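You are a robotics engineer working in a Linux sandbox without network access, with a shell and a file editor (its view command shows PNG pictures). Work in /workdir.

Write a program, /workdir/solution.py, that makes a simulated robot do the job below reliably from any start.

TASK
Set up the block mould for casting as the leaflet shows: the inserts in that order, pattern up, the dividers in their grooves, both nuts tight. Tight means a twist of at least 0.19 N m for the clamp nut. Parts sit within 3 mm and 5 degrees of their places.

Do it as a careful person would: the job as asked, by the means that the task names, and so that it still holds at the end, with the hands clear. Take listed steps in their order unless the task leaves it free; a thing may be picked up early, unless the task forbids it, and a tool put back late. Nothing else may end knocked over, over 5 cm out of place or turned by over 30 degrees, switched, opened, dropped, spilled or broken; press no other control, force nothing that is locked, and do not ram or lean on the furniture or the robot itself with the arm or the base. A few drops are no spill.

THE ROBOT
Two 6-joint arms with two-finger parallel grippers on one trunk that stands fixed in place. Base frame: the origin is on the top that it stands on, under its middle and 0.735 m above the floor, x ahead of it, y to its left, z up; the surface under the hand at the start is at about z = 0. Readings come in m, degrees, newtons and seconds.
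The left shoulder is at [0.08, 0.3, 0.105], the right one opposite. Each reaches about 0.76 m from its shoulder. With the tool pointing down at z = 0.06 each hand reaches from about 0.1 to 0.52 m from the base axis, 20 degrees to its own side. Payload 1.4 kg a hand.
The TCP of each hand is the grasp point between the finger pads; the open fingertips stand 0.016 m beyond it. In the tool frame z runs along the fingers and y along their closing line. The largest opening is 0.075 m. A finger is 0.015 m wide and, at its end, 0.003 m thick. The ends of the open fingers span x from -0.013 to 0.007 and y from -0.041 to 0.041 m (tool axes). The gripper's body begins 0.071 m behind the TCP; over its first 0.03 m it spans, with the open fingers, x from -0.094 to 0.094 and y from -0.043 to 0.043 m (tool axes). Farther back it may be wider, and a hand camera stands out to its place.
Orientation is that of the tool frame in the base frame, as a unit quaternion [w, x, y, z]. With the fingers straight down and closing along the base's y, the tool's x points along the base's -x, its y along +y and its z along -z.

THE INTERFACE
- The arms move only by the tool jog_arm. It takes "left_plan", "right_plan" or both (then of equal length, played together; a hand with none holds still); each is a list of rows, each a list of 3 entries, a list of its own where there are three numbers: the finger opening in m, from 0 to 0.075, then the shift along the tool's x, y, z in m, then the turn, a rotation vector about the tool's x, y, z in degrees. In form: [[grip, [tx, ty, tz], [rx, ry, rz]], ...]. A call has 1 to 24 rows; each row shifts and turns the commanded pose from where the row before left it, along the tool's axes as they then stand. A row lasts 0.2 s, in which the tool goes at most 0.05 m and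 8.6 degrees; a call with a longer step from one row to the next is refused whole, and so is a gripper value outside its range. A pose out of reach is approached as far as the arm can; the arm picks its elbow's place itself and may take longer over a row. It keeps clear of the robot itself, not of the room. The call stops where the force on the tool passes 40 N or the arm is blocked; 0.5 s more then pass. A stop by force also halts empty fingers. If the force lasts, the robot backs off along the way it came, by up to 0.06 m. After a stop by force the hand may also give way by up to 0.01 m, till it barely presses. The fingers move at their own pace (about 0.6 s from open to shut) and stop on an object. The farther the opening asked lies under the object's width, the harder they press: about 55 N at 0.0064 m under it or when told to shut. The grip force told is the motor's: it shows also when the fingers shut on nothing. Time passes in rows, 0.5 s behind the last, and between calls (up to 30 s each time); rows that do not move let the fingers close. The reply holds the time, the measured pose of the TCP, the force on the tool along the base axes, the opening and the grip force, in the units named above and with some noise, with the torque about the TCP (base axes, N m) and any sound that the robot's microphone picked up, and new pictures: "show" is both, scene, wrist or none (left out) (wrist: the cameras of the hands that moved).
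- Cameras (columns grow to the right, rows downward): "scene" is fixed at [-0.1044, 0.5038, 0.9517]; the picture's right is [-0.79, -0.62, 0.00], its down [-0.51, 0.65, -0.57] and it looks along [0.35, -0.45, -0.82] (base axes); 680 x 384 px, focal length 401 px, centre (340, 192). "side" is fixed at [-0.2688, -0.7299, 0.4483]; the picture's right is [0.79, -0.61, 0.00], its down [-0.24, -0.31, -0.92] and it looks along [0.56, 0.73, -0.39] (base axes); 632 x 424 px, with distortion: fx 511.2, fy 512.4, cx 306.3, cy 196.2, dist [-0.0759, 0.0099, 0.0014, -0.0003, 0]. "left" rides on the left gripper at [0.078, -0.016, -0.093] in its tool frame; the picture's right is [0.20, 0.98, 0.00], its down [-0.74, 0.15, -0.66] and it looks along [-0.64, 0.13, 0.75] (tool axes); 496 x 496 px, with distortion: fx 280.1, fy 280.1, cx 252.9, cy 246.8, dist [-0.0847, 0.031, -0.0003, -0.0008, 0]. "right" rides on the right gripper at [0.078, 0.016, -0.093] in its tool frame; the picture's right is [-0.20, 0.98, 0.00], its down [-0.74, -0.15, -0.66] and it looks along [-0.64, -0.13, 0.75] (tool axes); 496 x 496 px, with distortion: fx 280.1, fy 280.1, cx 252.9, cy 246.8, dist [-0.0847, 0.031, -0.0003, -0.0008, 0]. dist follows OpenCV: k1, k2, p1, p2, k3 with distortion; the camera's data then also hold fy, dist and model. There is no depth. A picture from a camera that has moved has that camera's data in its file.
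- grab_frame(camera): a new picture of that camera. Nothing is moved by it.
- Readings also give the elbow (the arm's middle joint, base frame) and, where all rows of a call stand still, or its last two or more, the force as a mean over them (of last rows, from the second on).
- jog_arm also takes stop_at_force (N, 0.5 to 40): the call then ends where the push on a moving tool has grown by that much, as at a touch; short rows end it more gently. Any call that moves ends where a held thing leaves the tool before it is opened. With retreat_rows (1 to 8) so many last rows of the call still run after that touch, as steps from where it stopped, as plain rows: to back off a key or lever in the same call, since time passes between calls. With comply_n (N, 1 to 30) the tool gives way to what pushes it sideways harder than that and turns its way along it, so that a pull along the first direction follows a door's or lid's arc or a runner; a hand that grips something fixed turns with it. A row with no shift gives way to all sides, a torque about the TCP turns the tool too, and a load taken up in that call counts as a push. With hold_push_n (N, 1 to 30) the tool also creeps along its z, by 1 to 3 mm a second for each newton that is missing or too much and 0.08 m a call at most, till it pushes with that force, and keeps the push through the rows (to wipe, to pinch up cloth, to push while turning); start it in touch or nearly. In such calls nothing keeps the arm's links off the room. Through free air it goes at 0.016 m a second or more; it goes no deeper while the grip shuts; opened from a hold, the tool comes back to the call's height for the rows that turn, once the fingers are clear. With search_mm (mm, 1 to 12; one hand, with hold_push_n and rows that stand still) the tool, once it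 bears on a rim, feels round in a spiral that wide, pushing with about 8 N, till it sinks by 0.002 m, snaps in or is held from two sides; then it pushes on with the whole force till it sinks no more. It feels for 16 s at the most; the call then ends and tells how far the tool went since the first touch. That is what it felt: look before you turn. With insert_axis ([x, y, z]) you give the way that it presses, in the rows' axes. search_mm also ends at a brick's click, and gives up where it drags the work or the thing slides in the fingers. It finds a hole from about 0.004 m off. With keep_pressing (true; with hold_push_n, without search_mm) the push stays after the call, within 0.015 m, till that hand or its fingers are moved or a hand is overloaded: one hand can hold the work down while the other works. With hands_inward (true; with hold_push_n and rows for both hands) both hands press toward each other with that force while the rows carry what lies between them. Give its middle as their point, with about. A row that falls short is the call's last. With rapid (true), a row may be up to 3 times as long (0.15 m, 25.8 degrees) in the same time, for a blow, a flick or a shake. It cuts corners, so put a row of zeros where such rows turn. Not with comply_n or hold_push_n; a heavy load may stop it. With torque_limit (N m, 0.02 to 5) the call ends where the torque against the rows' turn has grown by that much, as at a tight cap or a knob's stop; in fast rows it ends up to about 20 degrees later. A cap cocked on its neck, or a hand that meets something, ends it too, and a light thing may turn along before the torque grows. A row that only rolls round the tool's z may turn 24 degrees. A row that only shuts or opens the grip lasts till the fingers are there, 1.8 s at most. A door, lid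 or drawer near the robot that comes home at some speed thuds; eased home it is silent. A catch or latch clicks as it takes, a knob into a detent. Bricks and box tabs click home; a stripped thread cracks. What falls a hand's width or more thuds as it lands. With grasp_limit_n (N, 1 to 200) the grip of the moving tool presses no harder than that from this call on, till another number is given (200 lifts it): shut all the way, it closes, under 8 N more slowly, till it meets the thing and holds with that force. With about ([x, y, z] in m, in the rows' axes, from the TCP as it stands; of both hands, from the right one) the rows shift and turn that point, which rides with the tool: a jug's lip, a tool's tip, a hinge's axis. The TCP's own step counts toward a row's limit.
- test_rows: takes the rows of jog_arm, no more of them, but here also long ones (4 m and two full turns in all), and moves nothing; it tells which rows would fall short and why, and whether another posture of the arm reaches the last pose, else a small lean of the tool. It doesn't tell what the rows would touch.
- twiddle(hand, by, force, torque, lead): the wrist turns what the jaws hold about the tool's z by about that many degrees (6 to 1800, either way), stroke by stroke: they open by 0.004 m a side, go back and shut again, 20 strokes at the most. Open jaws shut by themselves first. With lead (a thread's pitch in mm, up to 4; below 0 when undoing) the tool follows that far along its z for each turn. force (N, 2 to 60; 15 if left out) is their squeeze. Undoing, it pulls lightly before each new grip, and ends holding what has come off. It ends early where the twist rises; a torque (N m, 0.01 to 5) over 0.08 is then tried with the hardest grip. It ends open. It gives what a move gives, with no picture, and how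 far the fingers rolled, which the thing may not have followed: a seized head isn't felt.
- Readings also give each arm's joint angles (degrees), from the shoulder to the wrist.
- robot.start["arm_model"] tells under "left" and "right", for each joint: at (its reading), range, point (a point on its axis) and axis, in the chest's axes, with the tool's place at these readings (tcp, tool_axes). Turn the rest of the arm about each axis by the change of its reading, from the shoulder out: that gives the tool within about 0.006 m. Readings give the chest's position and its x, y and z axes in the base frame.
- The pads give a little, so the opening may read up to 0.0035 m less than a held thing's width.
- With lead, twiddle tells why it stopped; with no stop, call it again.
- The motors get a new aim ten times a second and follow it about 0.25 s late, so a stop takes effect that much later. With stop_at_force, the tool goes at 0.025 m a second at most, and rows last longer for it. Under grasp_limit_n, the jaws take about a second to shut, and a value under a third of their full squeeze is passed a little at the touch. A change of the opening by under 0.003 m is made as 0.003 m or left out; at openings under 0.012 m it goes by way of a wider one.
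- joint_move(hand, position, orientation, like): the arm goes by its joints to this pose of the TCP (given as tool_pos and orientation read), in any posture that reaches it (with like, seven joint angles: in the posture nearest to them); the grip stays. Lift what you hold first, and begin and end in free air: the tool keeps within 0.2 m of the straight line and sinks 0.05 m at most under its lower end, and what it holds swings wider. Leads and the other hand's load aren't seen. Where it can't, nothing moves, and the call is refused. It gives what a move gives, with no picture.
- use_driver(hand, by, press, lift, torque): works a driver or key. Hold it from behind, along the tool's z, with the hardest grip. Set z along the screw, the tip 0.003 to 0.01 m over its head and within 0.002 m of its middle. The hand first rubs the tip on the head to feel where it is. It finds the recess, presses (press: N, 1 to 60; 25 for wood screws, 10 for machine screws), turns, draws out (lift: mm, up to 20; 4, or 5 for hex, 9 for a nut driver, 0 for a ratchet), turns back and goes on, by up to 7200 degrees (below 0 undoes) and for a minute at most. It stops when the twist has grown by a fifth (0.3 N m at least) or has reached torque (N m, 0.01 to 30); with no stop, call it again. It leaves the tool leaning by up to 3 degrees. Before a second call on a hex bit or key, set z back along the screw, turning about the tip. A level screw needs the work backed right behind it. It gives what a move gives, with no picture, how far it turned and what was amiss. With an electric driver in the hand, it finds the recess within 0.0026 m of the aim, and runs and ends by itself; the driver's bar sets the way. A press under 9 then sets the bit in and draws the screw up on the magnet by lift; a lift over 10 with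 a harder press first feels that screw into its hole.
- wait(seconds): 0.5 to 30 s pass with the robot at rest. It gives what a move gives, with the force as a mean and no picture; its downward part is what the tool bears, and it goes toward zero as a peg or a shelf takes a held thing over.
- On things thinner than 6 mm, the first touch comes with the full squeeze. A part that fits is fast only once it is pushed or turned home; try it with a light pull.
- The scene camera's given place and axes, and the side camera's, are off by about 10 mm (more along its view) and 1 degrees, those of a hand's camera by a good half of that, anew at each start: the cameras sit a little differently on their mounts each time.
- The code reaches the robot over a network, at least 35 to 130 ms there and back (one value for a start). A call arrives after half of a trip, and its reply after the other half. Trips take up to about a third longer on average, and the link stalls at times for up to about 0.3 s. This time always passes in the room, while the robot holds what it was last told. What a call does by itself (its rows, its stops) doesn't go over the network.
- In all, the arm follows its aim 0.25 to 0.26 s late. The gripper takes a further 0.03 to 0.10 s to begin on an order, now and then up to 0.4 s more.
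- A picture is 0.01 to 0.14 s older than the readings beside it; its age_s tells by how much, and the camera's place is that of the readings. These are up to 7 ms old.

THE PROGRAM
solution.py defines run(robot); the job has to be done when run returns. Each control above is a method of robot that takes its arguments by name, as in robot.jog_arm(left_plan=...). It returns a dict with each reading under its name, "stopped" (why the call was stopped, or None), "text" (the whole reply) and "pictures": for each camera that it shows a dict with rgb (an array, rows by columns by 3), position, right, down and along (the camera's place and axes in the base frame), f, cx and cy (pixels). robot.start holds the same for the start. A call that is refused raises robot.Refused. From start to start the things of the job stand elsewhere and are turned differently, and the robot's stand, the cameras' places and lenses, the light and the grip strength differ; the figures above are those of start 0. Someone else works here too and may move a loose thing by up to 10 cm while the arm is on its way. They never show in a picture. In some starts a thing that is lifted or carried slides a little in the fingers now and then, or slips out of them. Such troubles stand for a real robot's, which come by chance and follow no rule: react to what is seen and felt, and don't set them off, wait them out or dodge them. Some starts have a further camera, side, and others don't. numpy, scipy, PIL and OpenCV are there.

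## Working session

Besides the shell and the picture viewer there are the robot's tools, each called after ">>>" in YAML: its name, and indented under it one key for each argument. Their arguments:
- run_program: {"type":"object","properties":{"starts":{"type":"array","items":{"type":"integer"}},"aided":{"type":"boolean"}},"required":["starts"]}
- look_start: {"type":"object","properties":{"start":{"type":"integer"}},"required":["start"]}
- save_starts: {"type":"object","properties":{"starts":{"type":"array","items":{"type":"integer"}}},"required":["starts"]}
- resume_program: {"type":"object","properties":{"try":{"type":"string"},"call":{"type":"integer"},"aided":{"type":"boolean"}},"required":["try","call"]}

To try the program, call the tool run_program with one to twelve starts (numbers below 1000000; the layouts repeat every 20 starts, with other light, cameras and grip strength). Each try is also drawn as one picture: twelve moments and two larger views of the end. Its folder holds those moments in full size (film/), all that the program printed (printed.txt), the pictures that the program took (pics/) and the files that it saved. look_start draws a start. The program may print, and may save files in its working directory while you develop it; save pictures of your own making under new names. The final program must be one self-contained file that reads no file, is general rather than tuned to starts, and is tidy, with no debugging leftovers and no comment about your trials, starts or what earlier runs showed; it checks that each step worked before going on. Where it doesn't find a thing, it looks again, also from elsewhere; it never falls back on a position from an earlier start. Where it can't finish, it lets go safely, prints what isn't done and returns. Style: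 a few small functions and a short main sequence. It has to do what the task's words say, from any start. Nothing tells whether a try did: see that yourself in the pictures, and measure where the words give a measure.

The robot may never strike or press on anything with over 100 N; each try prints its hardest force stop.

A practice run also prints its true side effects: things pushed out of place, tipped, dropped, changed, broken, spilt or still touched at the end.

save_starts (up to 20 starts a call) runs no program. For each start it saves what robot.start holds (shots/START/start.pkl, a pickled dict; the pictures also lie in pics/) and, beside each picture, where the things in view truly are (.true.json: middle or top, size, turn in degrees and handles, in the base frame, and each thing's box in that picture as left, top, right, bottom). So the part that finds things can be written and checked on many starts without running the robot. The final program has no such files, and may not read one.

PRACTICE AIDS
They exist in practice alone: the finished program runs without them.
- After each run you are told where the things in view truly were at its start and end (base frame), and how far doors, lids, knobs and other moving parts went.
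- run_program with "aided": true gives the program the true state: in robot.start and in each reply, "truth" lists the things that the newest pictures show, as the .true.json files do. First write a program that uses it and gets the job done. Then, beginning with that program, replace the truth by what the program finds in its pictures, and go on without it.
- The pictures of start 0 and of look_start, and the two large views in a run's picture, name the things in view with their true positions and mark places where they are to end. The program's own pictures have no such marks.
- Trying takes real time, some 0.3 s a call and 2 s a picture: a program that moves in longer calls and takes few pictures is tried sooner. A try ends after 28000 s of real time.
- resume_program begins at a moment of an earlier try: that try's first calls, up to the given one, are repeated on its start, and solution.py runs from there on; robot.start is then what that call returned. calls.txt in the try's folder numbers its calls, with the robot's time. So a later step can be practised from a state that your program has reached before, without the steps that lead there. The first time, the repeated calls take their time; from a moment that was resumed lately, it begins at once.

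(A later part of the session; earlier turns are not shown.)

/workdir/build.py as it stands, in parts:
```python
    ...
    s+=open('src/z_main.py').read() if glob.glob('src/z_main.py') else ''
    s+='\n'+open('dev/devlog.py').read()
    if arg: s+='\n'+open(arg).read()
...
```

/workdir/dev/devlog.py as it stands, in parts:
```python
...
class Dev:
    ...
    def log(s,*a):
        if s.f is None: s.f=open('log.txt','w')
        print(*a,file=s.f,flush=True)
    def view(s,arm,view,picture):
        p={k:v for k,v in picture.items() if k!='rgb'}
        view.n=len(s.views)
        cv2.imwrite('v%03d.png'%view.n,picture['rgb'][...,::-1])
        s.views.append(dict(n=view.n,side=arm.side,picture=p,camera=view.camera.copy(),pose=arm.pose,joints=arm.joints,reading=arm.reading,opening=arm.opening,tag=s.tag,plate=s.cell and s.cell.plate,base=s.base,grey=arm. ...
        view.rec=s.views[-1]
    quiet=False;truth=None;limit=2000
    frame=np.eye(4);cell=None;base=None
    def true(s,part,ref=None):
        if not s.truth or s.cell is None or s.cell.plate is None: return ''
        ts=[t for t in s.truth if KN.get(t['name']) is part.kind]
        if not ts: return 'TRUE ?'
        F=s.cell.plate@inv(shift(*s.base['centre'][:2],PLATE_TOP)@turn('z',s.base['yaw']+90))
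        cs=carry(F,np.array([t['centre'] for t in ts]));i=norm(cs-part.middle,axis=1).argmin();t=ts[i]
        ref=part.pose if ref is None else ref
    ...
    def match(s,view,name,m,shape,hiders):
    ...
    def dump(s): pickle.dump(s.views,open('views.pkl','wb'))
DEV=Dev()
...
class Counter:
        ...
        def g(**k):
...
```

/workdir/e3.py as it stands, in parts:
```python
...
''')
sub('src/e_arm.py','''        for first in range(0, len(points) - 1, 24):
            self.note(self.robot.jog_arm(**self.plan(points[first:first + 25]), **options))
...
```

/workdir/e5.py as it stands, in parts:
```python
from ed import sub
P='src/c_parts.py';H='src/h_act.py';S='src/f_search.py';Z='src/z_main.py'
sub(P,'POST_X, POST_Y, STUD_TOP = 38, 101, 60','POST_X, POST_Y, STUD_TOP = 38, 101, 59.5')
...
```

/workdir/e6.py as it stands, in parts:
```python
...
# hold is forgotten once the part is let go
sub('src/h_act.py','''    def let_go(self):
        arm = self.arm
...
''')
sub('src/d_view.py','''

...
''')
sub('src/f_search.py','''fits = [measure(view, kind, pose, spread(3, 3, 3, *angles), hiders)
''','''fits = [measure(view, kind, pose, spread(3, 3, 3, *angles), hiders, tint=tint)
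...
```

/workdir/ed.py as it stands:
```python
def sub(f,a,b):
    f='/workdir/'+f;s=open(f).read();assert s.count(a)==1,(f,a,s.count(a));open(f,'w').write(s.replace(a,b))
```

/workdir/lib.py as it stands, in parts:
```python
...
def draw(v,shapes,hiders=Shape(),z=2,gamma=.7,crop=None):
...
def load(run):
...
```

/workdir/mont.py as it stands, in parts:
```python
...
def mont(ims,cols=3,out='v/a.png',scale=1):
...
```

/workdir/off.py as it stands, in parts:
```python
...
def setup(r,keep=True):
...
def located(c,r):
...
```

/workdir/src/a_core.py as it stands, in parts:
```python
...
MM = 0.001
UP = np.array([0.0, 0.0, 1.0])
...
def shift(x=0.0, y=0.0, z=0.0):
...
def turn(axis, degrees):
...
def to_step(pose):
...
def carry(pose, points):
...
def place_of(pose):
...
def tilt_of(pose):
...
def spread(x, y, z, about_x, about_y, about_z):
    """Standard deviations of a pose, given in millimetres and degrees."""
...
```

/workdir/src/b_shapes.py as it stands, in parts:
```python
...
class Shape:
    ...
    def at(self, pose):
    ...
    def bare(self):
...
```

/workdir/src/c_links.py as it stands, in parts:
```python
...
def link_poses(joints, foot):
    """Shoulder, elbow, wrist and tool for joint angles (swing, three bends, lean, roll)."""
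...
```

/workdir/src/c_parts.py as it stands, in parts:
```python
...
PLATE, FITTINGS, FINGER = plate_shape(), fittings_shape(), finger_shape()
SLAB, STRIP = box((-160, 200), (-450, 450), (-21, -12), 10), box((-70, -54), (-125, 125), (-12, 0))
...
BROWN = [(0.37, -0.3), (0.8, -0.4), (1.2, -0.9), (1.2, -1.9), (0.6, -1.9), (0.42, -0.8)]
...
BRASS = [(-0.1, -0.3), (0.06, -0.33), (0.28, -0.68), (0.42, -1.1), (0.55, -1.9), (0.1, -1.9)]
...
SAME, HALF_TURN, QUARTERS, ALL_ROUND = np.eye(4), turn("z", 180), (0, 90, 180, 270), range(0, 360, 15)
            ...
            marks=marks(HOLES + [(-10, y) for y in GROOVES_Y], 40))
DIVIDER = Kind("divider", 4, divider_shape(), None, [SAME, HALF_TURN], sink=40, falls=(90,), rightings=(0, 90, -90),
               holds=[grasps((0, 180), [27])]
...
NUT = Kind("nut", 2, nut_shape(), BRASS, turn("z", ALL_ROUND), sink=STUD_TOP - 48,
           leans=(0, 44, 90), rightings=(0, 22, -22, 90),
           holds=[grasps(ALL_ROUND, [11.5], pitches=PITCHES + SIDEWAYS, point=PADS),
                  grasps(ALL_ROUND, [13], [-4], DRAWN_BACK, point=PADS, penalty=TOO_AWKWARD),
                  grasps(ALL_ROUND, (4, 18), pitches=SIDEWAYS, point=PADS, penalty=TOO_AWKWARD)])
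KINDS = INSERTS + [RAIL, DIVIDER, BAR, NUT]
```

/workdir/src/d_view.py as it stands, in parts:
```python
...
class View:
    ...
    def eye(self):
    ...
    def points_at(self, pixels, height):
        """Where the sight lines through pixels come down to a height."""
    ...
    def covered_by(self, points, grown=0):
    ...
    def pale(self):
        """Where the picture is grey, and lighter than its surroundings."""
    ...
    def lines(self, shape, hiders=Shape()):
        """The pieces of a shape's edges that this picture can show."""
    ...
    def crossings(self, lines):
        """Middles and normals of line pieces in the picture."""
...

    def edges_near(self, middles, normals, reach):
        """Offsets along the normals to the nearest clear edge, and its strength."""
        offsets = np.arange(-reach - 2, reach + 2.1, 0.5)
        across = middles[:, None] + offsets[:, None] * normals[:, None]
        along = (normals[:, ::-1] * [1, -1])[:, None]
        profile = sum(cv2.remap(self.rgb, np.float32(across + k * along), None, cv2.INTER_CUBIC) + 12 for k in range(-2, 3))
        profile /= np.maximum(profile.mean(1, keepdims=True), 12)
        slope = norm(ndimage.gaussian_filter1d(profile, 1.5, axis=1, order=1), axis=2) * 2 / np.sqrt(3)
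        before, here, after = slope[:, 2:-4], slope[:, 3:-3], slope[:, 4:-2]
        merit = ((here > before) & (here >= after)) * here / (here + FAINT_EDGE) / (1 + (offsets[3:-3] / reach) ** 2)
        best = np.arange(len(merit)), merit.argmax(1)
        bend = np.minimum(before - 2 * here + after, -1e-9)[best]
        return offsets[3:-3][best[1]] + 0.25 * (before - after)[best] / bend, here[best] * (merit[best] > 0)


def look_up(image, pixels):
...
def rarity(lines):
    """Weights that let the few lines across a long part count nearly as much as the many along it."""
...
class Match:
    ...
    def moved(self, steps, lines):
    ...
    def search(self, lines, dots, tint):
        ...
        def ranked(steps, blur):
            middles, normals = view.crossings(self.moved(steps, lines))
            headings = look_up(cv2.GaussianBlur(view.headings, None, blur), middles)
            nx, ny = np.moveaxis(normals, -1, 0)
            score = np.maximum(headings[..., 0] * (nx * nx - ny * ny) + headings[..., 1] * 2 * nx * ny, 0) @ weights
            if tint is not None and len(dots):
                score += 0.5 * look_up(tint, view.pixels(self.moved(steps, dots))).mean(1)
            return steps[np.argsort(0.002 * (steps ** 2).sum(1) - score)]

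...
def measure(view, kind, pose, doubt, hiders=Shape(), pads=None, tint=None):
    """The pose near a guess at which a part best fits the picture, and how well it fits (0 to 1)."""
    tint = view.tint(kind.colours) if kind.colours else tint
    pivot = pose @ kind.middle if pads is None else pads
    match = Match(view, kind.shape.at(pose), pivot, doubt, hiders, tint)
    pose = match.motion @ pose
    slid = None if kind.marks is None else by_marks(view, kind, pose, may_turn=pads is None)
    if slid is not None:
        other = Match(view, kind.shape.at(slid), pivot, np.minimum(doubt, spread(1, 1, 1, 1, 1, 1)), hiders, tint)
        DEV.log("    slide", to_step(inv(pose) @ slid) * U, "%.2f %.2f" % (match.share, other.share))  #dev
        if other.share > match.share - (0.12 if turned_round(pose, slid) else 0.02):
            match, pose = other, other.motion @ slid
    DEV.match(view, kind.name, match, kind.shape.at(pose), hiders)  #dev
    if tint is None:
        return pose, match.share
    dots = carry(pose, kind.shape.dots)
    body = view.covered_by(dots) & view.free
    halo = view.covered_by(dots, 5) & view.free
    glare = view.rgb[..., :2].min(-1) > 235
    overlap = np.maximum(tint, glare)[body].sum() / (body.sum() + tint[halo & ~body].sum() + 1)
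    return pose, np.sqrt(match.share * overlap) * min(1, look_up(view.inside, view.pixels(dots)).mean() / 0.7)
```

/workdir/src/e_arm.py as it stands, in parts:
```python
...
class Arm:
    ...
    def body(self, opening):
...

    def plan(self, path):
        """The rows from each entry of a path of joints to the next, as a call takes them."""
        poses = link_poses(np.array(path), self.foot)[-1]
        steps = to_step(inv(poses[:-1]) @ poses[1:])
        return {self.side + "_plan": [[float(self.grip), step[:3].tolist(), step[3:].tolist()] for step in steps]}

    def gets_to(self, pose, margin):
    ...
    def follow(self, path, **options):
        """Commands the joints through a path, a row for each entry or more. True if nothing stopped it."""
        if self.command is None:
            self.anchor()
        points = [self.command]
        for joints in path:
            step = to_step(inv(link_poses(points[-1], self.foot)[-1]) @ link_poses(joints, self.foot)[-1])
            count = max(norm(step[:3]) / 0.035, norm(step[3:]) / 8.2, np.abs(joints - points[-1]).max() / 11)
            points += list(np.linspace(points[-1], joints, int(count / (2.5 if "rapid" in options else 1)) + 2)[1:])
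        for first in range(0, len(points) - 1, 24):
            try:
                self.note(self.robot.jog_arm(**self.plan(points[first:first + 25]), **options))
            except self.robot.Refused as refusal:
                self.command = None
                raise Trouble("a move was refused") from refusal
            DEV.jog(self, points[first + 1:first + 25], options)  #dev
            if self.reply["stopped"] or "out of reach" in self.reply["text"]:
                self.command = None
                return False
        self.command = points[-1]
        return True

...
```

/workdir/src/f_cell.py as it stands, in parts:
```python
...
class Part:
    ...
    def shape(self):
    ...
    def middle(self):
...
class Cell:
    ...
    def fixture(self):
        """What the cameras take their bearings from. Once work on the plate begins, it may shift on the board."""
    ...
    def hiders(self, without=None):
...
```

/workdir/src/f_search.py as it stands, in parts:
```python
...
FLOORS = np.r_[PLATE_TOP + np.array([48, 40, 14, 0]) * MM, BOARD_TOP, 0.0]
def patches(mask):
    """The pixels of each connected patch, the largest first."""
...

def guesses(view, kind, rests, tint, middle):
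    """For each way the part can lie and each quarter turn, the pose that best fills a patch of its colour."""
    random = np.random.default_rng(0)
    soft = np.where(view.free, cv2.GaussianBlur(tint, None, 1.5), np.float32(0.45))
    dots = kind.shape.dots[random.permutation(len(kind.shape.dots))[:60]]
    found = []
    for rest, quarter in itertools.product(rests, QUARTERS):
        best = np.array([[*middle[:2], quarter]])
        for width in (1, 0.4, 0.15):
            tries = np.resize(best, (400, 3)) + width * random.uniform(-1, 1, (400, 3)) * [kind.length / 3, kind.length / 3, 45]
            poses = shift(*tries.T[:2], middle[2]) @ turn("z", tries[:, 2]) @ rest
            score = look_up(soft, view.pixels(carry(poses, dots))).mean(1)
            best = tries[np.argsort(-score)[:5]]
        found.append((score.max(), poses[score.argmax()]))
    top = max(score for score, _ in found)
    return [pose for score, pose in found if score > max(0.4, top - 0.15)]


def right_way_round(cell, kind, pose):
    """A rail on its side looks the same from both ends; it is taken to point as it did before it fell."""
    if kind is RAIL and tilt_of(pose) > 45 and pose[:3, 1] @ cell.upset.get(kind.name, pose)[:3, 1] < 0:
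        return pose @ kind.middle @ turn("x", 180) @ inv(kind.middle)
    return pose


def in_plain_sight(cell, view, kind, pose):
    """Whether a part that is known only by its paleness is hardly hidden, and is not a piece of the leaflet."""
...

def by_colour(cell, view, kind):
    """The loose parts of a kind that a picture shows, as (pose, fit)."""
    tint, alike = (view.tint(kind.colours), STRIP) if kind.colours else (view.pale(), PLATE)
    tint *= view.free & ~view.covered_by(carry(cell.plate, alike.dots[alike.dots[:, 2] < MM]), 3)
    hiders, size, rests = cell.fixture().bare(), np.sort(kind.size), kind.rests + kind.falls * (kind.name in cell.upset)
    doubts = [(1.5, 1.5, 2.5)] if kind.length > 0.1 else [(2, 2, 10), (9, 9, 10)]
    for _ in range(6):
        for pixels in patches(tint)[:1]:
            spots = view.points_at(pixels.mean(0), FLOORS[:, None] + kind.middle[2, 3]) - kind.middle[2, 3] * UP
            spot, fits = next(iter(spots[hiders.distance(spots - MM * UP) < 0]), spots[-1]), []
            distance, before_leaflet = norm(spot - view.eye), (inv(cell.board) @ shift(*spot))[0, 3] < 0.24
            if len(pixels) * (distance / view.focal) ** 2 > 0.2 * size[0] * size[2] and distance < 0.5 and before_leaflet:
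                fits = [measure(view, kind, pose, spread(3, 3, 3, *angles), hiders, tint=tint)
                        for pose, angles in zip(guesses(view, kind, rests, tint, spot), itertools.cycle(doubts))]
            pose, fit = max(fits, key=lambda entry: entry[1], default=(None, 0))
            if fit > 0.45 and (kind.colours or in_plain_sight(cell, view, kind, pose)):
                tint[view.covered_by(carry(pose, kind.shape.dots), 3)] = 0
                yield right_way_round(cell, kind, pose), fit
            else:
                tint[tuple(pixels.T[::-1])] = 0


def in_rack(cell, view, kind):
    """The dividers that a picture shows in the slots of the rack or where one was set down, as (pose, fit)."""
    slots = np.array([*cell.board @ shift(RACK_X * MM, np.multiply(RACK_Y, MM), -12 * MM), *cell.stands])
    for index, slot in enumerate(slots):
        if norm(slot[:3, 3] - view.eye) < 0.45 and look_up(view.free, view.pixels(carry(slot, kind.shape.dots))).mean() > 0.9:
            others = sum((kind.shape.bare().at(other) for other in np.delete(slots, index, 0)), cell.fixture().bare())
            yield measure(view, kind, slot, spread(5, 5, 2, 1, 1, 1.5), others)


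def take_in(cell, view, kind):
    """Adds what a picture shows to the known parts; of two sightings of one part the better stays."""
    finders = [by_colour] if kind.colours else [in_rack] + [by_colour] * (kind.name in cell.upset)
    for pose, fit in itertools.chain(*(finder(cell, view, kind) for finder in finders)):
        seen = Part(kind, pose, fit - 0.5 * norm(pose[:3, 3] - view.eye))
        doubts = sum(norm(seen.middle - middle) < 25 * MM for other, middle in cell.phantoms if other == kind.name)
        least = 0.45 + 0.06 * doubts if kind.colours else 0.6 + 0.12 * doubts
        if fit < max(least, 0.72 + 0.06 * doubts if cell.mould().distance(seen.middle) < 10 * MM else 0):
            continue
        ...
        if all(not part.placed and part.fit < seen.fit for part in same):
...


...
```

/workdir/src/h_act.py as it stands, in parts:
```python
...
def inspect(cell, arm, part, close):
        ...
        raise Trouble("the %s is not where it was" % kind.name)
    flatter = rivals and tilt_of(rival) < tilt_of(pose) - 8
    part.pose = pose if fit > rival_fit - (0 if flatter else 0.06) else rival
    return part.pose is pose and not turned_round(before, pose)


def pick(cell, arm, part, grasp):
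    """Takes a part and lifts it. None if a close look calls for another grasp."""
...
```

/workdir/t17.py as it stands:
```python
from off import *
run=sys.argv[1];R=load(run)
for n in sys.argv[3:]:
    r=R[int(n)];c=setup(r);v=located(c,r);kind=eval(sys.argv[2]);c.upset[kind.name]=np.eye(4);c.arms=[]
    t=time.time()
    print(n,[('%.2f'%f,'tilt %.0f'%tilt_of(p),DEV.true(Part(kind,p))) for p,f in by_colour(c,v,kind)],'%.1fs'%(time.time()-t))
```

```bash
cd /workdir && cat > t18.py <<'E'
from off import *
run=sys.argv[1];R=load(run);ims=[]
_m=measure
for n in sys.argv[3:]:
    r=R[int(n)];c=setup(r);v=located(c,r);kind=eval(sys.argv[2]);c.upset[kind.name]=np.eye(4);c.arms=[]
    got=[]
    def measure(view,kind,pose,*a,**k):
        p,f=_m(view,kind,pose,*a,**k);got.append((f,tilt_of(pose),p));return p,f
    res=list(by_colour(c,v,kind))
    got.sort(key=lambda g:-g[0])
    print(n,' | '.join('%.2f %.0f>%.0f'%(f,t0,tilt_of(p)) for f,t0,p in got[:9]))
    if got:
        tint=v.tint(kind.colours) if kind.colours else v.pale()
        a=draw(v,[kind.shape.at(got[0][2])],z=3,crop=110 if kind is NUT else 160)
        v.rgb=v.rgb*(0.4+0.6*tint[...,None]);b=draw(v,[kind.shape.at(got[0][2])],z=3,crop=110 if kind is NUT else 160)
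        ims.append(np.vstack([a,b]))
mont(ims,7)
E
python3 t18.py 032_start68 NUT 154 160 166 169 170 171 172
```

```text
154 
160 
166 
169 
170 
171 
172 Traceback (most recent call last):
  File "/workdir/t18.py", line 17, in <module>
    mont(ims,7)
    ~~~~^^^^^^^
  File "/workdir/mont.py", line 4, in mont
    h=max(i.shape[0] for i in ims); w=max(i.shape[1] for i in ims)
ValueError: max() iterable argument is empty
```

View /workdir/v/a.png

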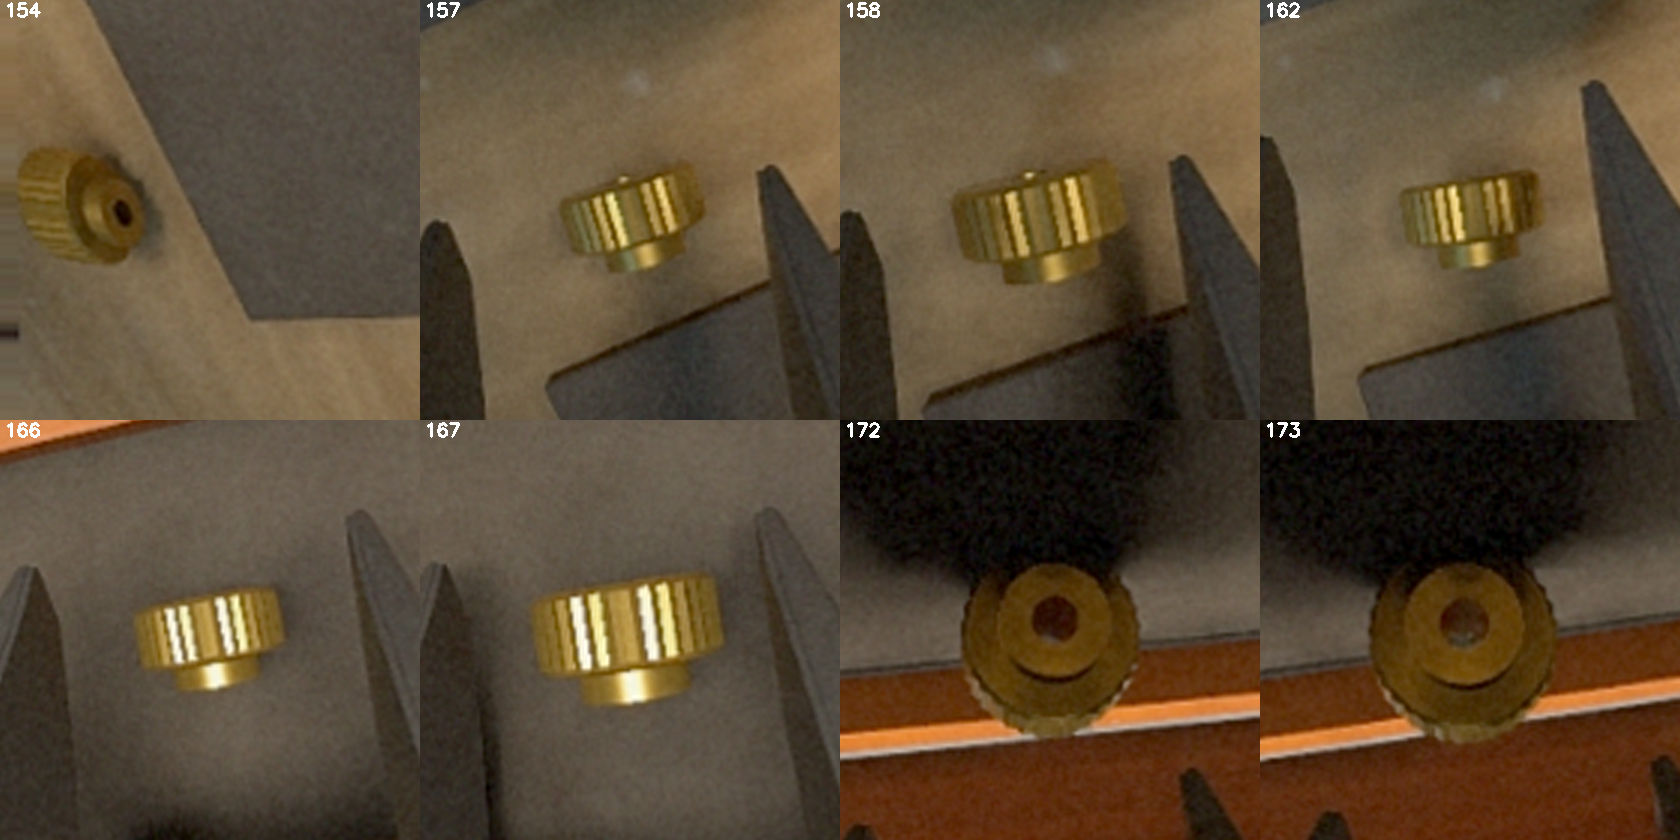

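```bash
cd /workdir && sed -i 's/^    res=list/    import lib;lib.measure=measure\n    res=list/' t18.py && python3 t18.py 032_start68 NUT 154 160 166 169 170 171 172
```

```text
154 0.74 44>35 | 0.73 44>44 | 0.68 0>1 | 0.68 44>45 | 0.68 0>1 | 0.67 0>12 | 0.63 90>87 | 0.62 0>10 | 0.61 44>48
160 0.59 44>70 | 0.58 90>105 | 0.58 0>0 | 0.58 0>33 | 0.58 44>49 | 0.58 44>44 | 0.58 0>0 | 0.56 90>116 | 0.56 0>13
166 0.60 0>4 | 0.58 90>90 | 0.55 0>1 | 0.55 44>27 | 0.54 0>1 | 0.52 44>44 | 0.51 0>2 | 0.51 90>90 | 0.51 90>103
169 0.59 44>57 | 0.57 0>1 | 0.56 90>89 | 0.54 0>0 | 0.54 44>44 | 0.53 90>88 | 0.52 44>49 | 0.49 90>77 | 0.49 0>18
170 0.68 90>65 | 0.68 90>90 | 0.63 44>57 | 0.60 0>1 | 0.60 0>12 | 0.59 44>44 | 0.58 0>1 | 0.58 90>89 | 0.58 44>44
171 0.51 44>58 | 0.45 44>46 | 0.44 90>72 | 0.44 90>91 | 0.44 44>43 | 0.42 90>77 | 0.40 90>90
172 
```

View /workdir/v/a.png

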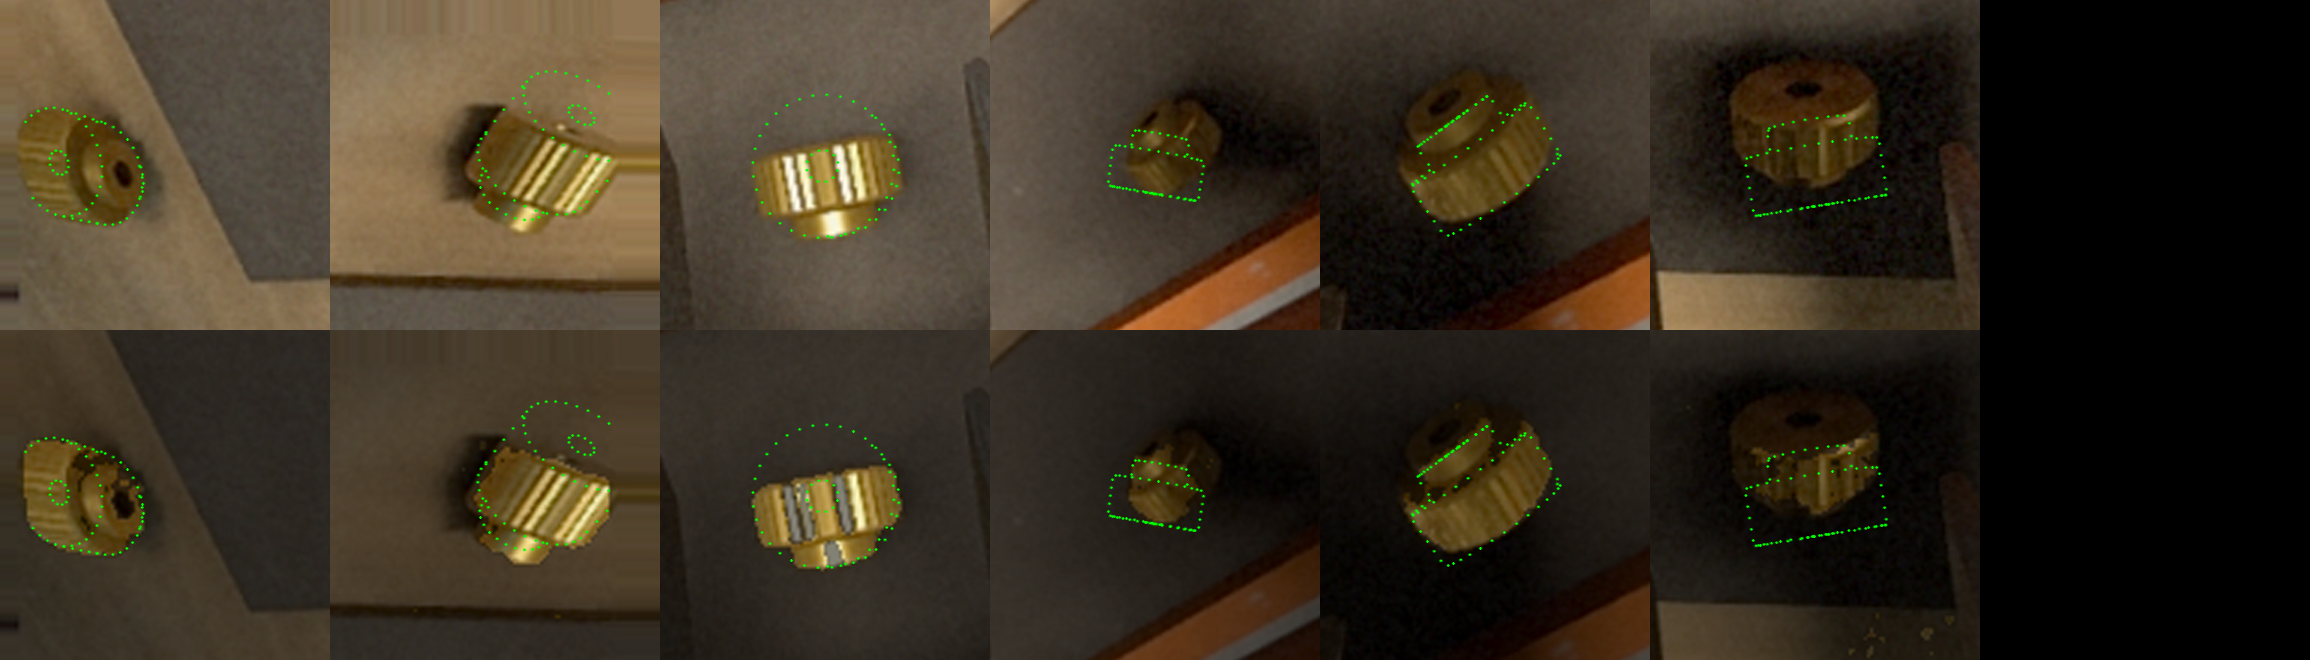

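```bash
cd /workdir && cat > e7.py <<'E'
from ed import sub
sub('src/d_view.py','pivot = pose @ kind.middle if pads is None else pads','pivot = place_of(pose @ kind.middle) if pads is None else pads')
sub('src/f_search.py','''    doubts = [(1.5, 1.5, 2.5)] if kind.length > 0.1 else [(2, 2, 10), (9, 9, 10)]
''','''    yaw = 25 if kind is NUT else 10
    doubts = [(1.5, 1.5, 2.5)] if kind.length > 0.1 else [(2, 2, yaw), (8, 8, yaw)]
''')
E
python3 e7.py; python3 t18.py 032_start68 NUT 154 160 166 169 170 171 172
```

```text
154 0.74 44>44 | 0.72 90>89 | 0.72 44>57 | 0.71 0>1 | 0.71 0>7 | 0.71 90>90 | 0.70 0>7 | 0.70 90>89 | 0.69 0>1
160 0.65 90>88 | 0.62 44>44 | 0.61 90>90 | 0.61 90>89 | 0.60 44>44 | 0.60 0>15 | 0.58 0>0 | 0.57 44>47 | 0.57 0>12
166 0.74 90>93 | 0.72 90>91 | 0.65 90>87 | 0.60 90>90 | 0.59 44>43 | 0.58 0>4 | 0.54 0>1 | 0.54 44>45 | 0.53 0>3
169 0.62 44>63 | 0.59 0>0 | 0.56 0>0 | 0.55 90>89 | 0.54 44>47 | 0.54 90>89 | 0.53 44>44 | 0.51 44>44 | 0.50 90>77
170 0.67 90>65 | 0.66 90>90 | 0.64 90>80 | 0.62 90>90 | 0.62 44>46 | 0.61 44>57 | 0.61 0>3 | 0.61 44>44 | 0.59 0>1
171 0.49 90>92 | 0.48 44>55 | 0.47 90>89 | 0.46 44>43 | 0.44 44>45 | 0.42 90>90 | 0.41 90>76
172 
```

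```bash
cd /workdir && cat > t19.py <<'E'
from off import *
import lib
_m=measure;rows=[]
for run in sys.argv[2:]:
    R=load(run);ns=[];nut=False
    for l in open(f'runs/{run}/log.txt'):
        if l.startswith('PLAN'): nut=l.startswith('PLAN nut')
        m=re.match(r' +seen v(\d+) nut',l) or (nut and re.match(r' +inspect v(\d+)',l))
        if m and int(m[1]) not in ns: ns.append(int(m[1]))
    for n in ns[-14:]:
        r=R[n];c=setup(r);v=located(c,r);kind=NUT;c.arms=[]
        got=[]
        def measure(view,kind,pose,doubt,hiders,**k):
            p,f=_m(view,kind,pose,doubt,hiders,**k)
            L=view.lines(kind.shape.at(p),hiders)
            if len(L)<12: return p,f
            mid,nor=view.crossings(L);h=look_up(cv2.GaussianBlur(view.headings,None,.7),mid);nx,ny=nor.T
            hs=np.maximum(h[:,0]*(nx*nx-ny*ny)+h[:,1]*2*nx*ny,0)
            dots=carry(p,kind.shape.dots);body=view.covered_by(dots)&view.free;halo=view.covered_by(dots,5)&view.free
            t=view.tint(BRASS);g=view.rgb[...,:2].min(-1)>235;b=view.tint(BROWN)
            m=re.match(r'TRUE \[(.*?)\] tilt (\d+)',DEV.true(Part(kind,p)))
            if m: got.append(dict(f=f,tilt=tilt_of(p),t0=tilt_of(pose),true=int(m[2]),err=norm(np.array(m[1].split(),float)),hs=hs@rarity(L),hm=hs.mean(),n=len(L),body=body.sum(),core=np.maximum(t,g)[body].sum(),maybe=np.maximum(np.maximum(t,g),b)[body].sum(),out=t[halo&~body].sum(),outb=np.maximum(t,b)[halo&~body].sum(),c=p[:3,3]))
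            return p,f
        lib.measure=measure
        list(by_colour(c,v,kind))
        while got:
            grp=[g for g in got if norm(g['c']-got[0]['c'])<.035];got=[g for g in got if norm(g['c']-got[0]['c'])>=.035]
            rows.append((run,n,grp))
pickle.dump(rows,open(sys.argv[1],'wb'))
E
(python3 t19.py n1.pkl 031_start68 032_start52 029_start34 029_start42 028_start29 028_start40 030_start69 032_start75 & python3 t19.py n2.pkl 032_start68 030_start68 032_start74 032_start47 029_start44 028_start24 032_start78 032_start70; wait); cat > t20.py <<'E'
import pickle,numpy as np
rows=pickle.load(open('n1.pkl','rb'))+pickle.load(open('n2.pkl','rb'))
rows=[r for r in rows if min(g['err'] for g in r[2])<20]
def ok(g): return abs(g['tilt']-g['true'])<17
ov=lambda g:g['core']/(g['body']+g['out']+1)
ov2=lambda g:g['maybe']/(g['body']+g['out']+1)
sh=lambda g:g['f']**2/max(ov(g),1e-3)
pl=lambda g:min(abs(g['tilt']-t) for t in (0,7,14,44,90))
S={'f':lambda g:g['f'],'hs':lambda g:g['hs'],'hm':lambda g:g['hm'],'hs*ov':lambda g:g['hs']*ov(g),'hs*ov2':lambda g:g['hs']*ov2(g),'sh*ov2':lambda g:sh(g)*ov2(g),'f+hs':lambda g:g['f']+g['hs'],'f+hs-pl':lambda g:g['f']+g['hs']-.005*pl(g),'f-pl':lambda g:g['f']-.005*pl(g),'hs*ov2-pl':lambda g:g['hs']*ov2(g)-.004*pl(g),'sh*ov2-pl':lambda g:sh(g)*ov2(g)-.005*pl(g)}
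for cls,f in (('up',lambda t:t<25),('44',lambda t:25<t<60),('90',lambda t:t>60)):
    rs=[r for r in rows if f(r[2][0]['true'])]
    print(cls,len(rs),'has',sum(any(map(ok,r[2])) for r in rs),{k:sum(int(ok(max(r[2],key=s))) for r in rs) for k,s in S.items()})
E
python3 t20.py
```

```text
up 80 has 73 {'f': 66, 'hs': 70, 'hm': 70, 'hs*ov': 69, 'hs*ov2': 68, 'sh*ov2': 65, 'f+hs': 68, 'f+hs-pl': 69, 'f-pl': 65, 'hs*ov2-pl': 68, 'sh*ov2-pl': 65}
44 18 has 18 {'f': 17, 'hs': 18, 'hm': 18, 'hs*ov': 18, 'hs*ov2': 18, 'sh*ov2': 17, 'f+hs': 17, 'f+hs-pl': 17, 'f-pl': 17, 'hs*ov2-pl': 17, 'sh*ov2-pl': 17}
90 32 has 32 {'f': 23, 'hs': 27, 'hm': 27, 'hs*ov': 28, 'hs*ov2': 28, 'sh*ov2': 26, 'f+hs': 28, 'f+hs-pl': 28, 'f-pl': 25, 'hs*ov2-pl': 28, 'sh*ov2-pl': 26}
```

```bash
cd /workdir && cat > e8.py <<'E'
from ed import sub
sub('src/d_view.py','''    def edges_near(self, middles, normals, reach):''','''    def agreement(self, lines, blur=0.7):
        """How well each line piece runs along an edge of the picture (0 to 1)."""
        middles, normals = self.crossings(lines)
        headings = look_up(cv2.GaussianBlur(self.headings, None, blur), middles)
        nx, ny = np.moveaxis(normals, -1, 0)
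        return np.maximum(headings[..., 0] * (nx * nx - ny * ny) + headings[..., 1] * 2 * nx * ny, 0)

    def edges_near(self, middles, normals, reach):''')
sub('src/d_view.py','''            middles, normals = view.crossings(self.moved(steps, lines))
            headings = look_up(cv2.GaussianBlur(view.headings, None, blur), middles)
            nx, ny = np.moveaxis(normals, -1, 0)
            score = np.maximum(headings[..., 0] * (nx * nx - ny * ny) + headings[..., 1] * 2 * nx * ny, 0) @ weights
''','''            score = view.agreement(self.moved(steps, lines), blur) @ weights
''')
s=open('src/d_view.py').read()
s+='''

def merit(view, kind, pose, fit, hiders):
    """A finer measure than the fit, for telling apart the ways in which one part may lie."""
    lines = view.lines(kind.shape.at(pose), hiders)
    return fit + (view.agreement(lines) @ rarity(lines) if len(lines) >= 12 else 0)
'''
open('src/d_view.py','w').write(s)
sub('src/f_search.py','pose, fit = max(fits, key=lambda entry: entry[1], default=(None, 0))\n            if fit > 0.45','pose, fit = max(fits, key=lambda entry: merit(view, kind, *entry, hiders), default=(None, 0))\n            if fit > 0.45')
sub('src/h_act.py','''    flatter = rivals and tilt_of(rival) < tilt_of(pose) - 8
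    part.pose = pose if fit > rival_fit - (0 if flatter else 0.06) else rival
''','''    part.pose = pose
    if rivals:
        lead = merit(view, kind, rival, rival_fit, cell.hiders(part)) - merit(view, kind, pose, fit, cell.hiders(part))
        part.pose = rival if lead > (0 if tilt_of(rival) < tilt_of(pose) - 8 else 0.12) else pose
''')
E
python3 e8.py; cat > t21.py <<'E'
from off import *
import lib
_merit=merit;rows=[]
for run in sys.argv[2:]:
    R=load(run);ns=[]
    for l in open(f'runs/{run}/log.txt'):
        m=re.match(r' +seen v(\d+) (rail|clamp bar|\w+ insert|divider)',l)
        if m and (int(m[1]),m[2]) not in ns and (m[2]!='divider' or int(m[1])>75): ns.append((int(m[1]),m[2]))
    for n,name in ns[::2][:22]:
        r=R[n];c=setup(r);v=located(c,r);kind=next(k for k in KINDS if k.name==name);c.arms=[]
        if n>45: c.upset[name]=np.eye(4)
        got=[]
        def mer(view,kind,p,f,hiders):
            x=_merit(view,kind,p,f,hiders)
            m=re.match(r'TRUE \[(.*?)\] tilt (\d+) dyaw (\S+)',DEV.true(Part(kind,p)))
            if m: got.append(dict(f=f,m=x,tilt=tilt_of(p),true=int(m[2]),dyaw=float(m[3]),err=norm(np.array(m[1].split(),float)),c=Part(kind,p).middle,call=len(calls)))
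            return x
        calls=[];_g=guesses
        def gs(*a): calls.append(1);return _g(*a)
        lib.merit=mer;lib.guesses=gs
        list(by_colour(c,v,kind))
        for k in set(g['call'] for g in got): rows.append((run,n,name,[g for g in got if g['call']==k]))
pickle.dump(rows,open(sys.argv[1],'wb'))
E
(python3 t21.py n3.pkl 032_start69 032_start73 032_start46 032_start52 029_start44 & python3 t21.py n4.pkl 032_start76 032_start71 032_start74 032_start75 028_start24; wait); cat > t22.py <<'E'
import pickle,numpy as np
rows=pickle.load(open('n3.pkl','rb'))+pickle.load(open('n4.pkl','rb'))
def ok(g): return abs(g['tilt']-g['true'])<17 and g['err']<14 and (g['true']>45 or abs(g['dyaw'])<6)
for name in sorted(set(r[2] for r in rows)):
  for lying in (0,1):
    rs=[r[3] for r in rows if r[2]==name and max(g['f'] for g in r[3])>.45 and (max(r[3],key=lambda g:g['f'])['true']>45)==lying]
    if rs: print(name,lying,len(rs),'has',sum(any(map(ok,r)) for r in rs),{k:sum(int(ok(max(r,key=lambda g:g[k]))) for r in rs) for k in 'fm'})
E
python3 t22.py
```

```text
clamp bar 0 43 has 40 {'f': 38, 'm': 39}
divider 0 15 has 6 {'f': 4, 'm': 5}
divider 1 7 has 0 {'f': 0, 'm': 0}
flower insert 0 20 has 14 {'f': 14, 'm': 14}
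pyramid insert 0 15 has 15 {'f': 15, 'm': 15}
rail 0 58 has 33 {'f': 29, 'm': 29}
rail 1 33 has 13 {'f': 10, 'm': 11}
ring insert 0 24 has 20 {'f': 17, 'm': 17}
```

```bash
cd /workdir && python3 t18.py 032_start71 DIVIDER 80 81; cp v/a.png v/b.png; python3 t18.py 032_start46 DIVIDER 89 128 137 164; python3 -c "
import cv2,numpy as np
a,b=cv2.imread('v/a.png'),cv2.imread('v/b.png');cv2.imwrite('v/a.png',cv2.resize(np.hstack([b[:,:960],a[:,:1920]]),None,fx=.65,fy=.65))"
```

```text
80 0.74 0>6 | 0.72 0>3 | 0.59 0>2 | 0.58 0>2 | 0.44 90>90 | 0.44 0>39 | 0.43 90>90 | 0.42 0>7 | 0.39 0>4
81 0.74 90>109 | 0.65 90>69 | 0.59 0>1 | 0.58 0>1 | 0.46 90>84 | 0.45 0>21 | 0.44 90>107 | 0.41 90>88 | 0.36 90>91
89 0.48 0>3 | 0.48 90>91 | 0.47 0>2 | 0.47 90>80 | 0.39 0>13 | 0.36 0>9 | 0.34 0>2 | 0.31 0>6 | 0.22 90>90
128 0.60 0>1 | 0.59 0>1 | 0.49 90>90 | 0.41 0>1 | 0.41 90>88 | 0.34 0>7 | 0.34 90>90 | 0.34 0>9 | 0.33 90>94
137 0.69 0>5 | 0.68 0>5 | 0.65 0>8 | 0.62 90>90 | 0.62 0>10 | 0.61 0>8 | 0.60 90>94 | 0.60 0>10 | 0.57 0>7
164 0.59 0>3 | 0.58 0>3 | 0.41 0>17 | 0.36 0>19 | 0.35 90>90 | 0.33 90>90 | 0.33 0>17 | 0.33 0>1 | 0.32 0>1
```

View /workdir/v/a.png

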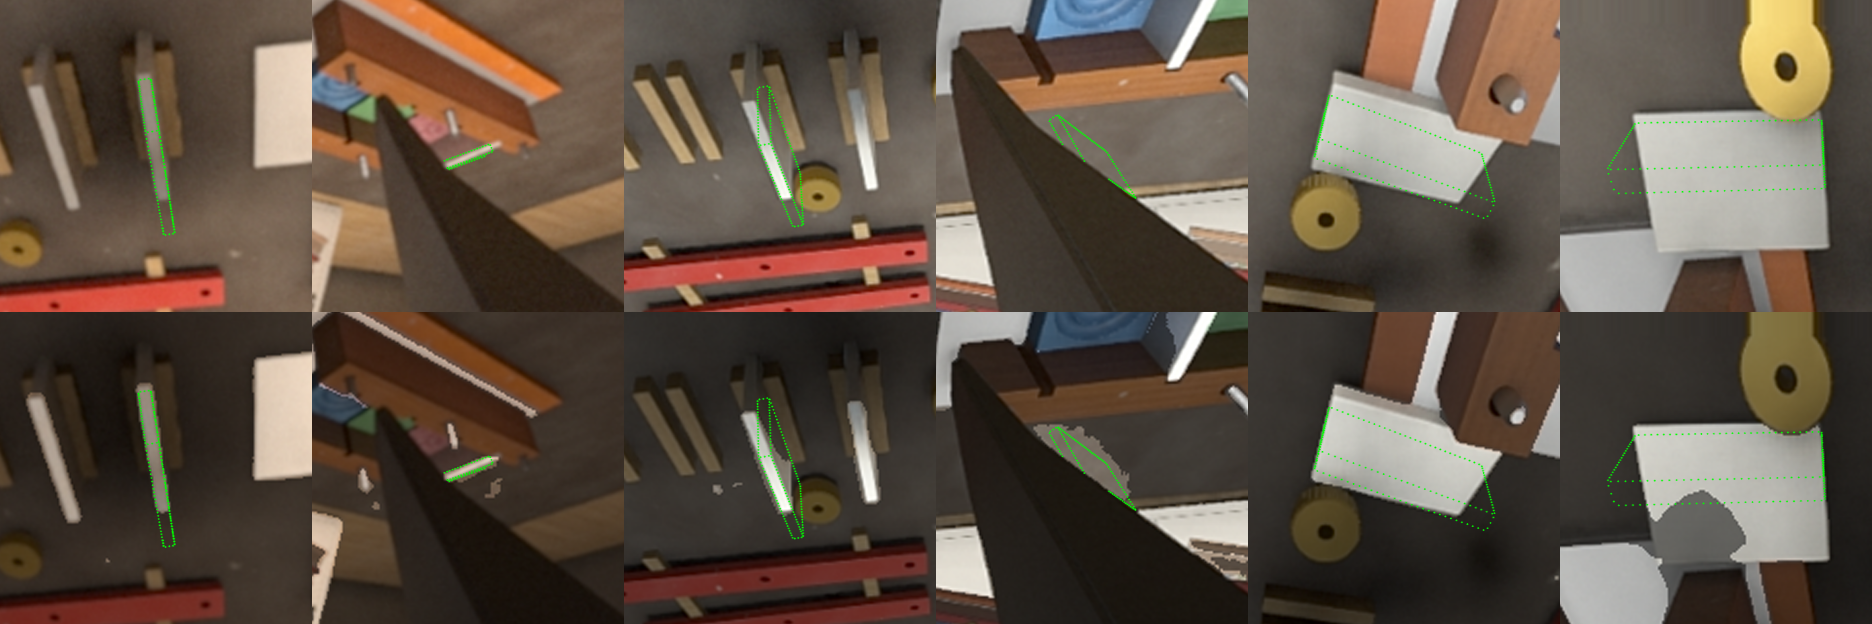

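```bash
cd /workdir && cat > e9.py <<'E'
from ed import sub
s=open('src/f_search.py').read()
a=s.index('def guesses(');b=s.index('def right_way_round')
s=s[:a]+'''def guesses(view, kind, rest, tint, middle):
    """For a way in which the part can lie, and each quarter turn, the pose that best fills a patch of its colour."""
    random = np.random.default_rng(0)
    soft = cv2.GaussianBlur(tint, None, 1.5)
    dots = kind.shape.dots[random.permutation(len(kind.shape.dots))[:60]]
    found = []
    for quarter in QUARTERS:
        best = np.array([[*middle[:2], quarter]])
        for width in (1, 0.4, 0.15):
            tries = np.resize(best, (400, 3)) + width * random.uniform(-1, 1, (400, 3)) * [kind.length / 3, kind.length / 3, 45]
            poses = shift(*tries.T[:2], middle[2]) @ turn("z", tries[:, 2]) @ rest
            score = look_up(soft, view.pixels(carry(poses, dots))).mean(1)
            best = tries[np.argsort(-score)[:5]]
        found.append((score.max(), poses[score.argmax()]))
    top = max(score for score, _ in found)
    return [pose for score, pose in found if score > max(0.4, top - 0.15)]


'''+s[b:]
a=s.index('def by_colour(');b=s.index('def in_rack')
s=s[:a]+'''def best_fit(cell, view, kind, tint, pixels):
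    """The pose of a part that best explains a patch of its colour, and its fit."""
    hiders, size = cell.fixture().bare(), np.sort(kind.size)
    spots = view.points_at(pixels.mean(0), FLOORS[:, None] + kind.middle[2, 3]) - kind.middle[2, 3] * UP
    spot = next(iter(spots[hiders.distance(spots - MM * UP) < 0]), spots[-1])
    distance, behind_board = norm(spot - view.eye), (inv(cell.board) @ shift(*spot))[0, 3] > 0.24
    if len(pixels) * (distance / view.focal) ** 2 < 0.2 * size[0] * size[2] or distance > 0.5 or behind_board:
        return None, 0
    yaw, pale = 25 if kind is NUT else 10, None if kind.colours else view.pale()
    doubts = [(1.5, 1.5, 2.5)] if kind.length > 0.1 else [(2, 2, yaw), (8, 8, yaw)]
    poses = [pose for rest in kind.rests + kind.falls * (kind.name in cell.upset) for pose in guesses(view, kind, rest, tint, spot)]
    fits = [measure(view, kind, pose, spread(3, 3, 3, *angles), hiders, tint=pale) for pose, angles in zip(poses, itertools.cycle(doubts))]
    return max(fits, key=lambda entry: merit(view, kind, *entry, hiders), default=(None, 0))


def by_colour(cell, view, kind):
    """The loose parts of a kind that a picture shows, as (pose, fit). Where things of like colour are, it cannot tell."""
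    tint, alike = (view.tint(kind.colours), STRIP) if kind.colours else (view.pale(), PLATE)
    telling = view.free & ~view.covered_by(carry(cell.plate, alike.dots[alike.dots[:, 2] < MM]), 3)
    for part in cell.parts:
        if part.kind is kind and not kind.colours:
            telling &= ~view.covered_by(part.shape.dots, 4)
    tint = np.where(telling, tint, np.float32(0.45))
    for _ in range(6):
        for pixels in patches(tint == 1)[:1]:
            pose, fit = best_fit(cell, view, kind, tint, pixels)
            if fit > 0.45 and (kind.colours or in_plain_sight(cell, view, kind, pose)):
                tint[view.covered_by(carry(pose, kind.shape.dots), 3)] = 0
                yield right_way_round(cell, kind, pose), fit
            else:
                tint[tuple(pixels.T[::-1])] = 0


'''+s[b:]
open('src/f_search.py','w').write(s)
sub('src/c_parts.py','sink=40, falls=(90,),','sink=40, falls=(90, 66),')
E
python3 e9.py; python3 t17.py 032_start46 DIVIDER 89 90 97 125 128 137 144 164 174; python3 t17.py 032_start71 DIVIDER 80 81; sed -i 's/def gs(\*a): calls.append(1);return _g(\*a)/def gs(*a): calls.append(1);return _g(*a)/; s/_g=guesses/_g=best_fit/; s/lib.guesses=gs/lib.best_fit=gs/' t21.py; (python3 t21.py n3.pkl 032_start69 032_start73 032_start46 032_start52 029_start44 & python3 t21.py n4.pkl 032_start76 032_start71 032_start74 032_start75 028_start24; wait); python3 t22.py
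```

```text
89 [('0.80', 'tilt 65', 'TRUE [-5.1  0.6  3.8] tilt 117 dyaw -1.2')] 1.7s
90 [] 1.8s
97 [('0.61', 'tilt 60', 'TRUE [-10.9  23.9   0.7] tilt 117 dyaw 59.9'), ('0.48', 'tilt 62', 'TRUE [ 22.1 -89.8   0.7] tilt 117 dyaw 79.5')] 4.4s
125 [] 3.8s
128 [('0.89', 'tilt 66', 'TRUE [-3.1 -1.2  5.6] tilt 117 dyaw -0.2')] 3.2s
137 [('0.80', 'tilt 63', 'TRUE [1.2 0.3 0.7] tilt 117 dyaw 0.5')] 3.8s
144 [('0.80', 'tilt 63', 'TRUE [ 1.7 -0.1  0.3] tilt 117 dyaw 0.7')] 3.5s
164 [('0.80', 'tilt 65', 'TRUE [-0.8 -1.8  5.1] tilt 117 dyaw 1.5'), ('0.58', 'tilt 66', 'TRUE [386.7 -38.5  29.8] tilt 0 dyaw -70.9')] 3.0s
174 [('0.93', 'tilt 91', 'TRUE [0.1 5.3 4.5] tilt 90 dyaw 7.9')] 4.1s
80 [('0.92', 'tilt 90', 'TRUE [-0.2  0.2  0.7] tilt 90 dyaw -85.9')] 3.0s
81 [('0.83', 'tilt 90', 'TRUE [-1.  -1.1  1.6] tilt 90 dyaw -85.3')] 2.6s
clamp bar 0 43 has 42 {'f': 40, 'm': 41}
divider 0 6 has 1 {'f': 0, 'm': 1}
divider 1 10 has 2 {'f': 1, 'm': 1}
flower insert 0 20 has 14 {'f': 14, 'm': 14}
pyramid insert 0 15 has 15 {'f': 15, 'm': 15}
rail 0 59 has 35 {'f': 33, 'm': 34}
rail 1 26 has 20 {'f': 19, 'm': 19}
ring insert 0 24 has 20 {'f': 17, 'm': 17}
```

```bash
cd /workdir && cat > e10.py <<'E'
from ed import sub
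sub('src/f_search.py','(kind.colours or in_plain_sight(cell, view, kind, pose))','(kind.colours or fit > 0.7 and in_plain_sight(cell, view, kind, pose))')
sub('src/e_arm.py','''            step = to_step(inv(link_poses(points[-1], self.foot)[-1]) @ link_poses(joints, self.foot)[-1])
            count = max(norm(step[:3]) / 0.035, norm(step[3:]) / 8.2, np.abs(joints - points[-1]).max() / 11)
''','''            steps = 8 * self.steps(np.linspace(points[-1], joints, 9))
            far, round_ = norm(steps.reshape(-1, 2, 3), axis=2).max(0)
            count = max(far / 0.035, round_ / 8.2, np.abs(joints - points[-1]).max() / 11)
''')
sub('src/e_arm.py','''    def plan(self, path):
        """The rows from each entry of a path of joints to the next, as a call takes them."""
        poses = link_poses(np.array(path), self.foot)[-1]
        steps = to_step(inv(poses[:-1]) @ poses[1:])
        return {self.side + "_plan": [[float(self.grip), step[:3].tolist(), step[3:].tolist()] for step in steps]}
''','''    def steps(self, path):
        """The tool's shift and turn from each entry of a path of joints to the next."""
        poses = link_poses(np.array(path), self.foot)[-1]
        return to_step(inv(poses[:-1]) @ poses[1:])

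    def plan(self, path):
        return {self.side + "_plan": [[float(self.grip), step[:3].tolist(), step[3:].tolist()] for step in self.steps(path)]}
''')
sub('src/e_arm.py','far, round_ = norm','length, angle = norm')
sub('src/e_arm.py','far / 0.035, round_ / 8.2','length / 0.035, angle / 8.2')
sub('dev/devlog.py','limit=2000','limit=2200')
E
python3 e10.py; sed -i 's/phantoms/doubted/g' src/*.py off.py; cat t12.py | head -20; python3 build.py; cat > dev/tshort.py <<'E'
DEV.limit=330
E
python3 build.py dev/tshort.py
```

```text
from tplan import *
Arm.gets_to=lambda s,p,m:norm(p[:2,3]-s.stand)>.11+m
rng=np.random.default_rng(int(sys.argv[1]))
for s in map(int,sys.argv[2:]):
    c=truth_cell(s)
    for k in INSERTS:
        p=c.spare(k)[0];p.pose=c.plate@STEPS[INSERTS.index(k)][1];p.placed=True
    for kind,i in ((RAIL,3),(DIVIDER,5)):
        if kind is DIVIDER:
            for p,j in zip(c.spare(RAIL),(3,4)): p.pose=c.plate@STEPS[j][1];p.placed=True
        p=c.spare(kind)[0]
        if kind is RAIL: p.pose=shift(*p.middle[:2],BOARD_TOP)@turn('z',yaw_of(p.pose[:,0]))@kind.leaning(rng.choice([90,-90]))
        else: p.pose=c.board@shift(rng.uniform(-.08,0),rng.uniform(-.175,-.165),-.012)@turn('z',rng.uniform(-40,40))@kind.leaning(90)
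        t=time.time();cost,arm,g,tg=detour(c,p,c.plate@STEPS[i][1])
        print(s,kind.name,'%.1f'%cost,arm and (arm.side,(to_step(g)*U).round(),(to_step(tg)*U).round(),'tilt %.0f %.0f'%(180-tilt_of(p.pose@g),180-tilt_of(tg@g))),'%.0fs'%(time.time()-t),flush=True)
1885 lines
1887 lines
```

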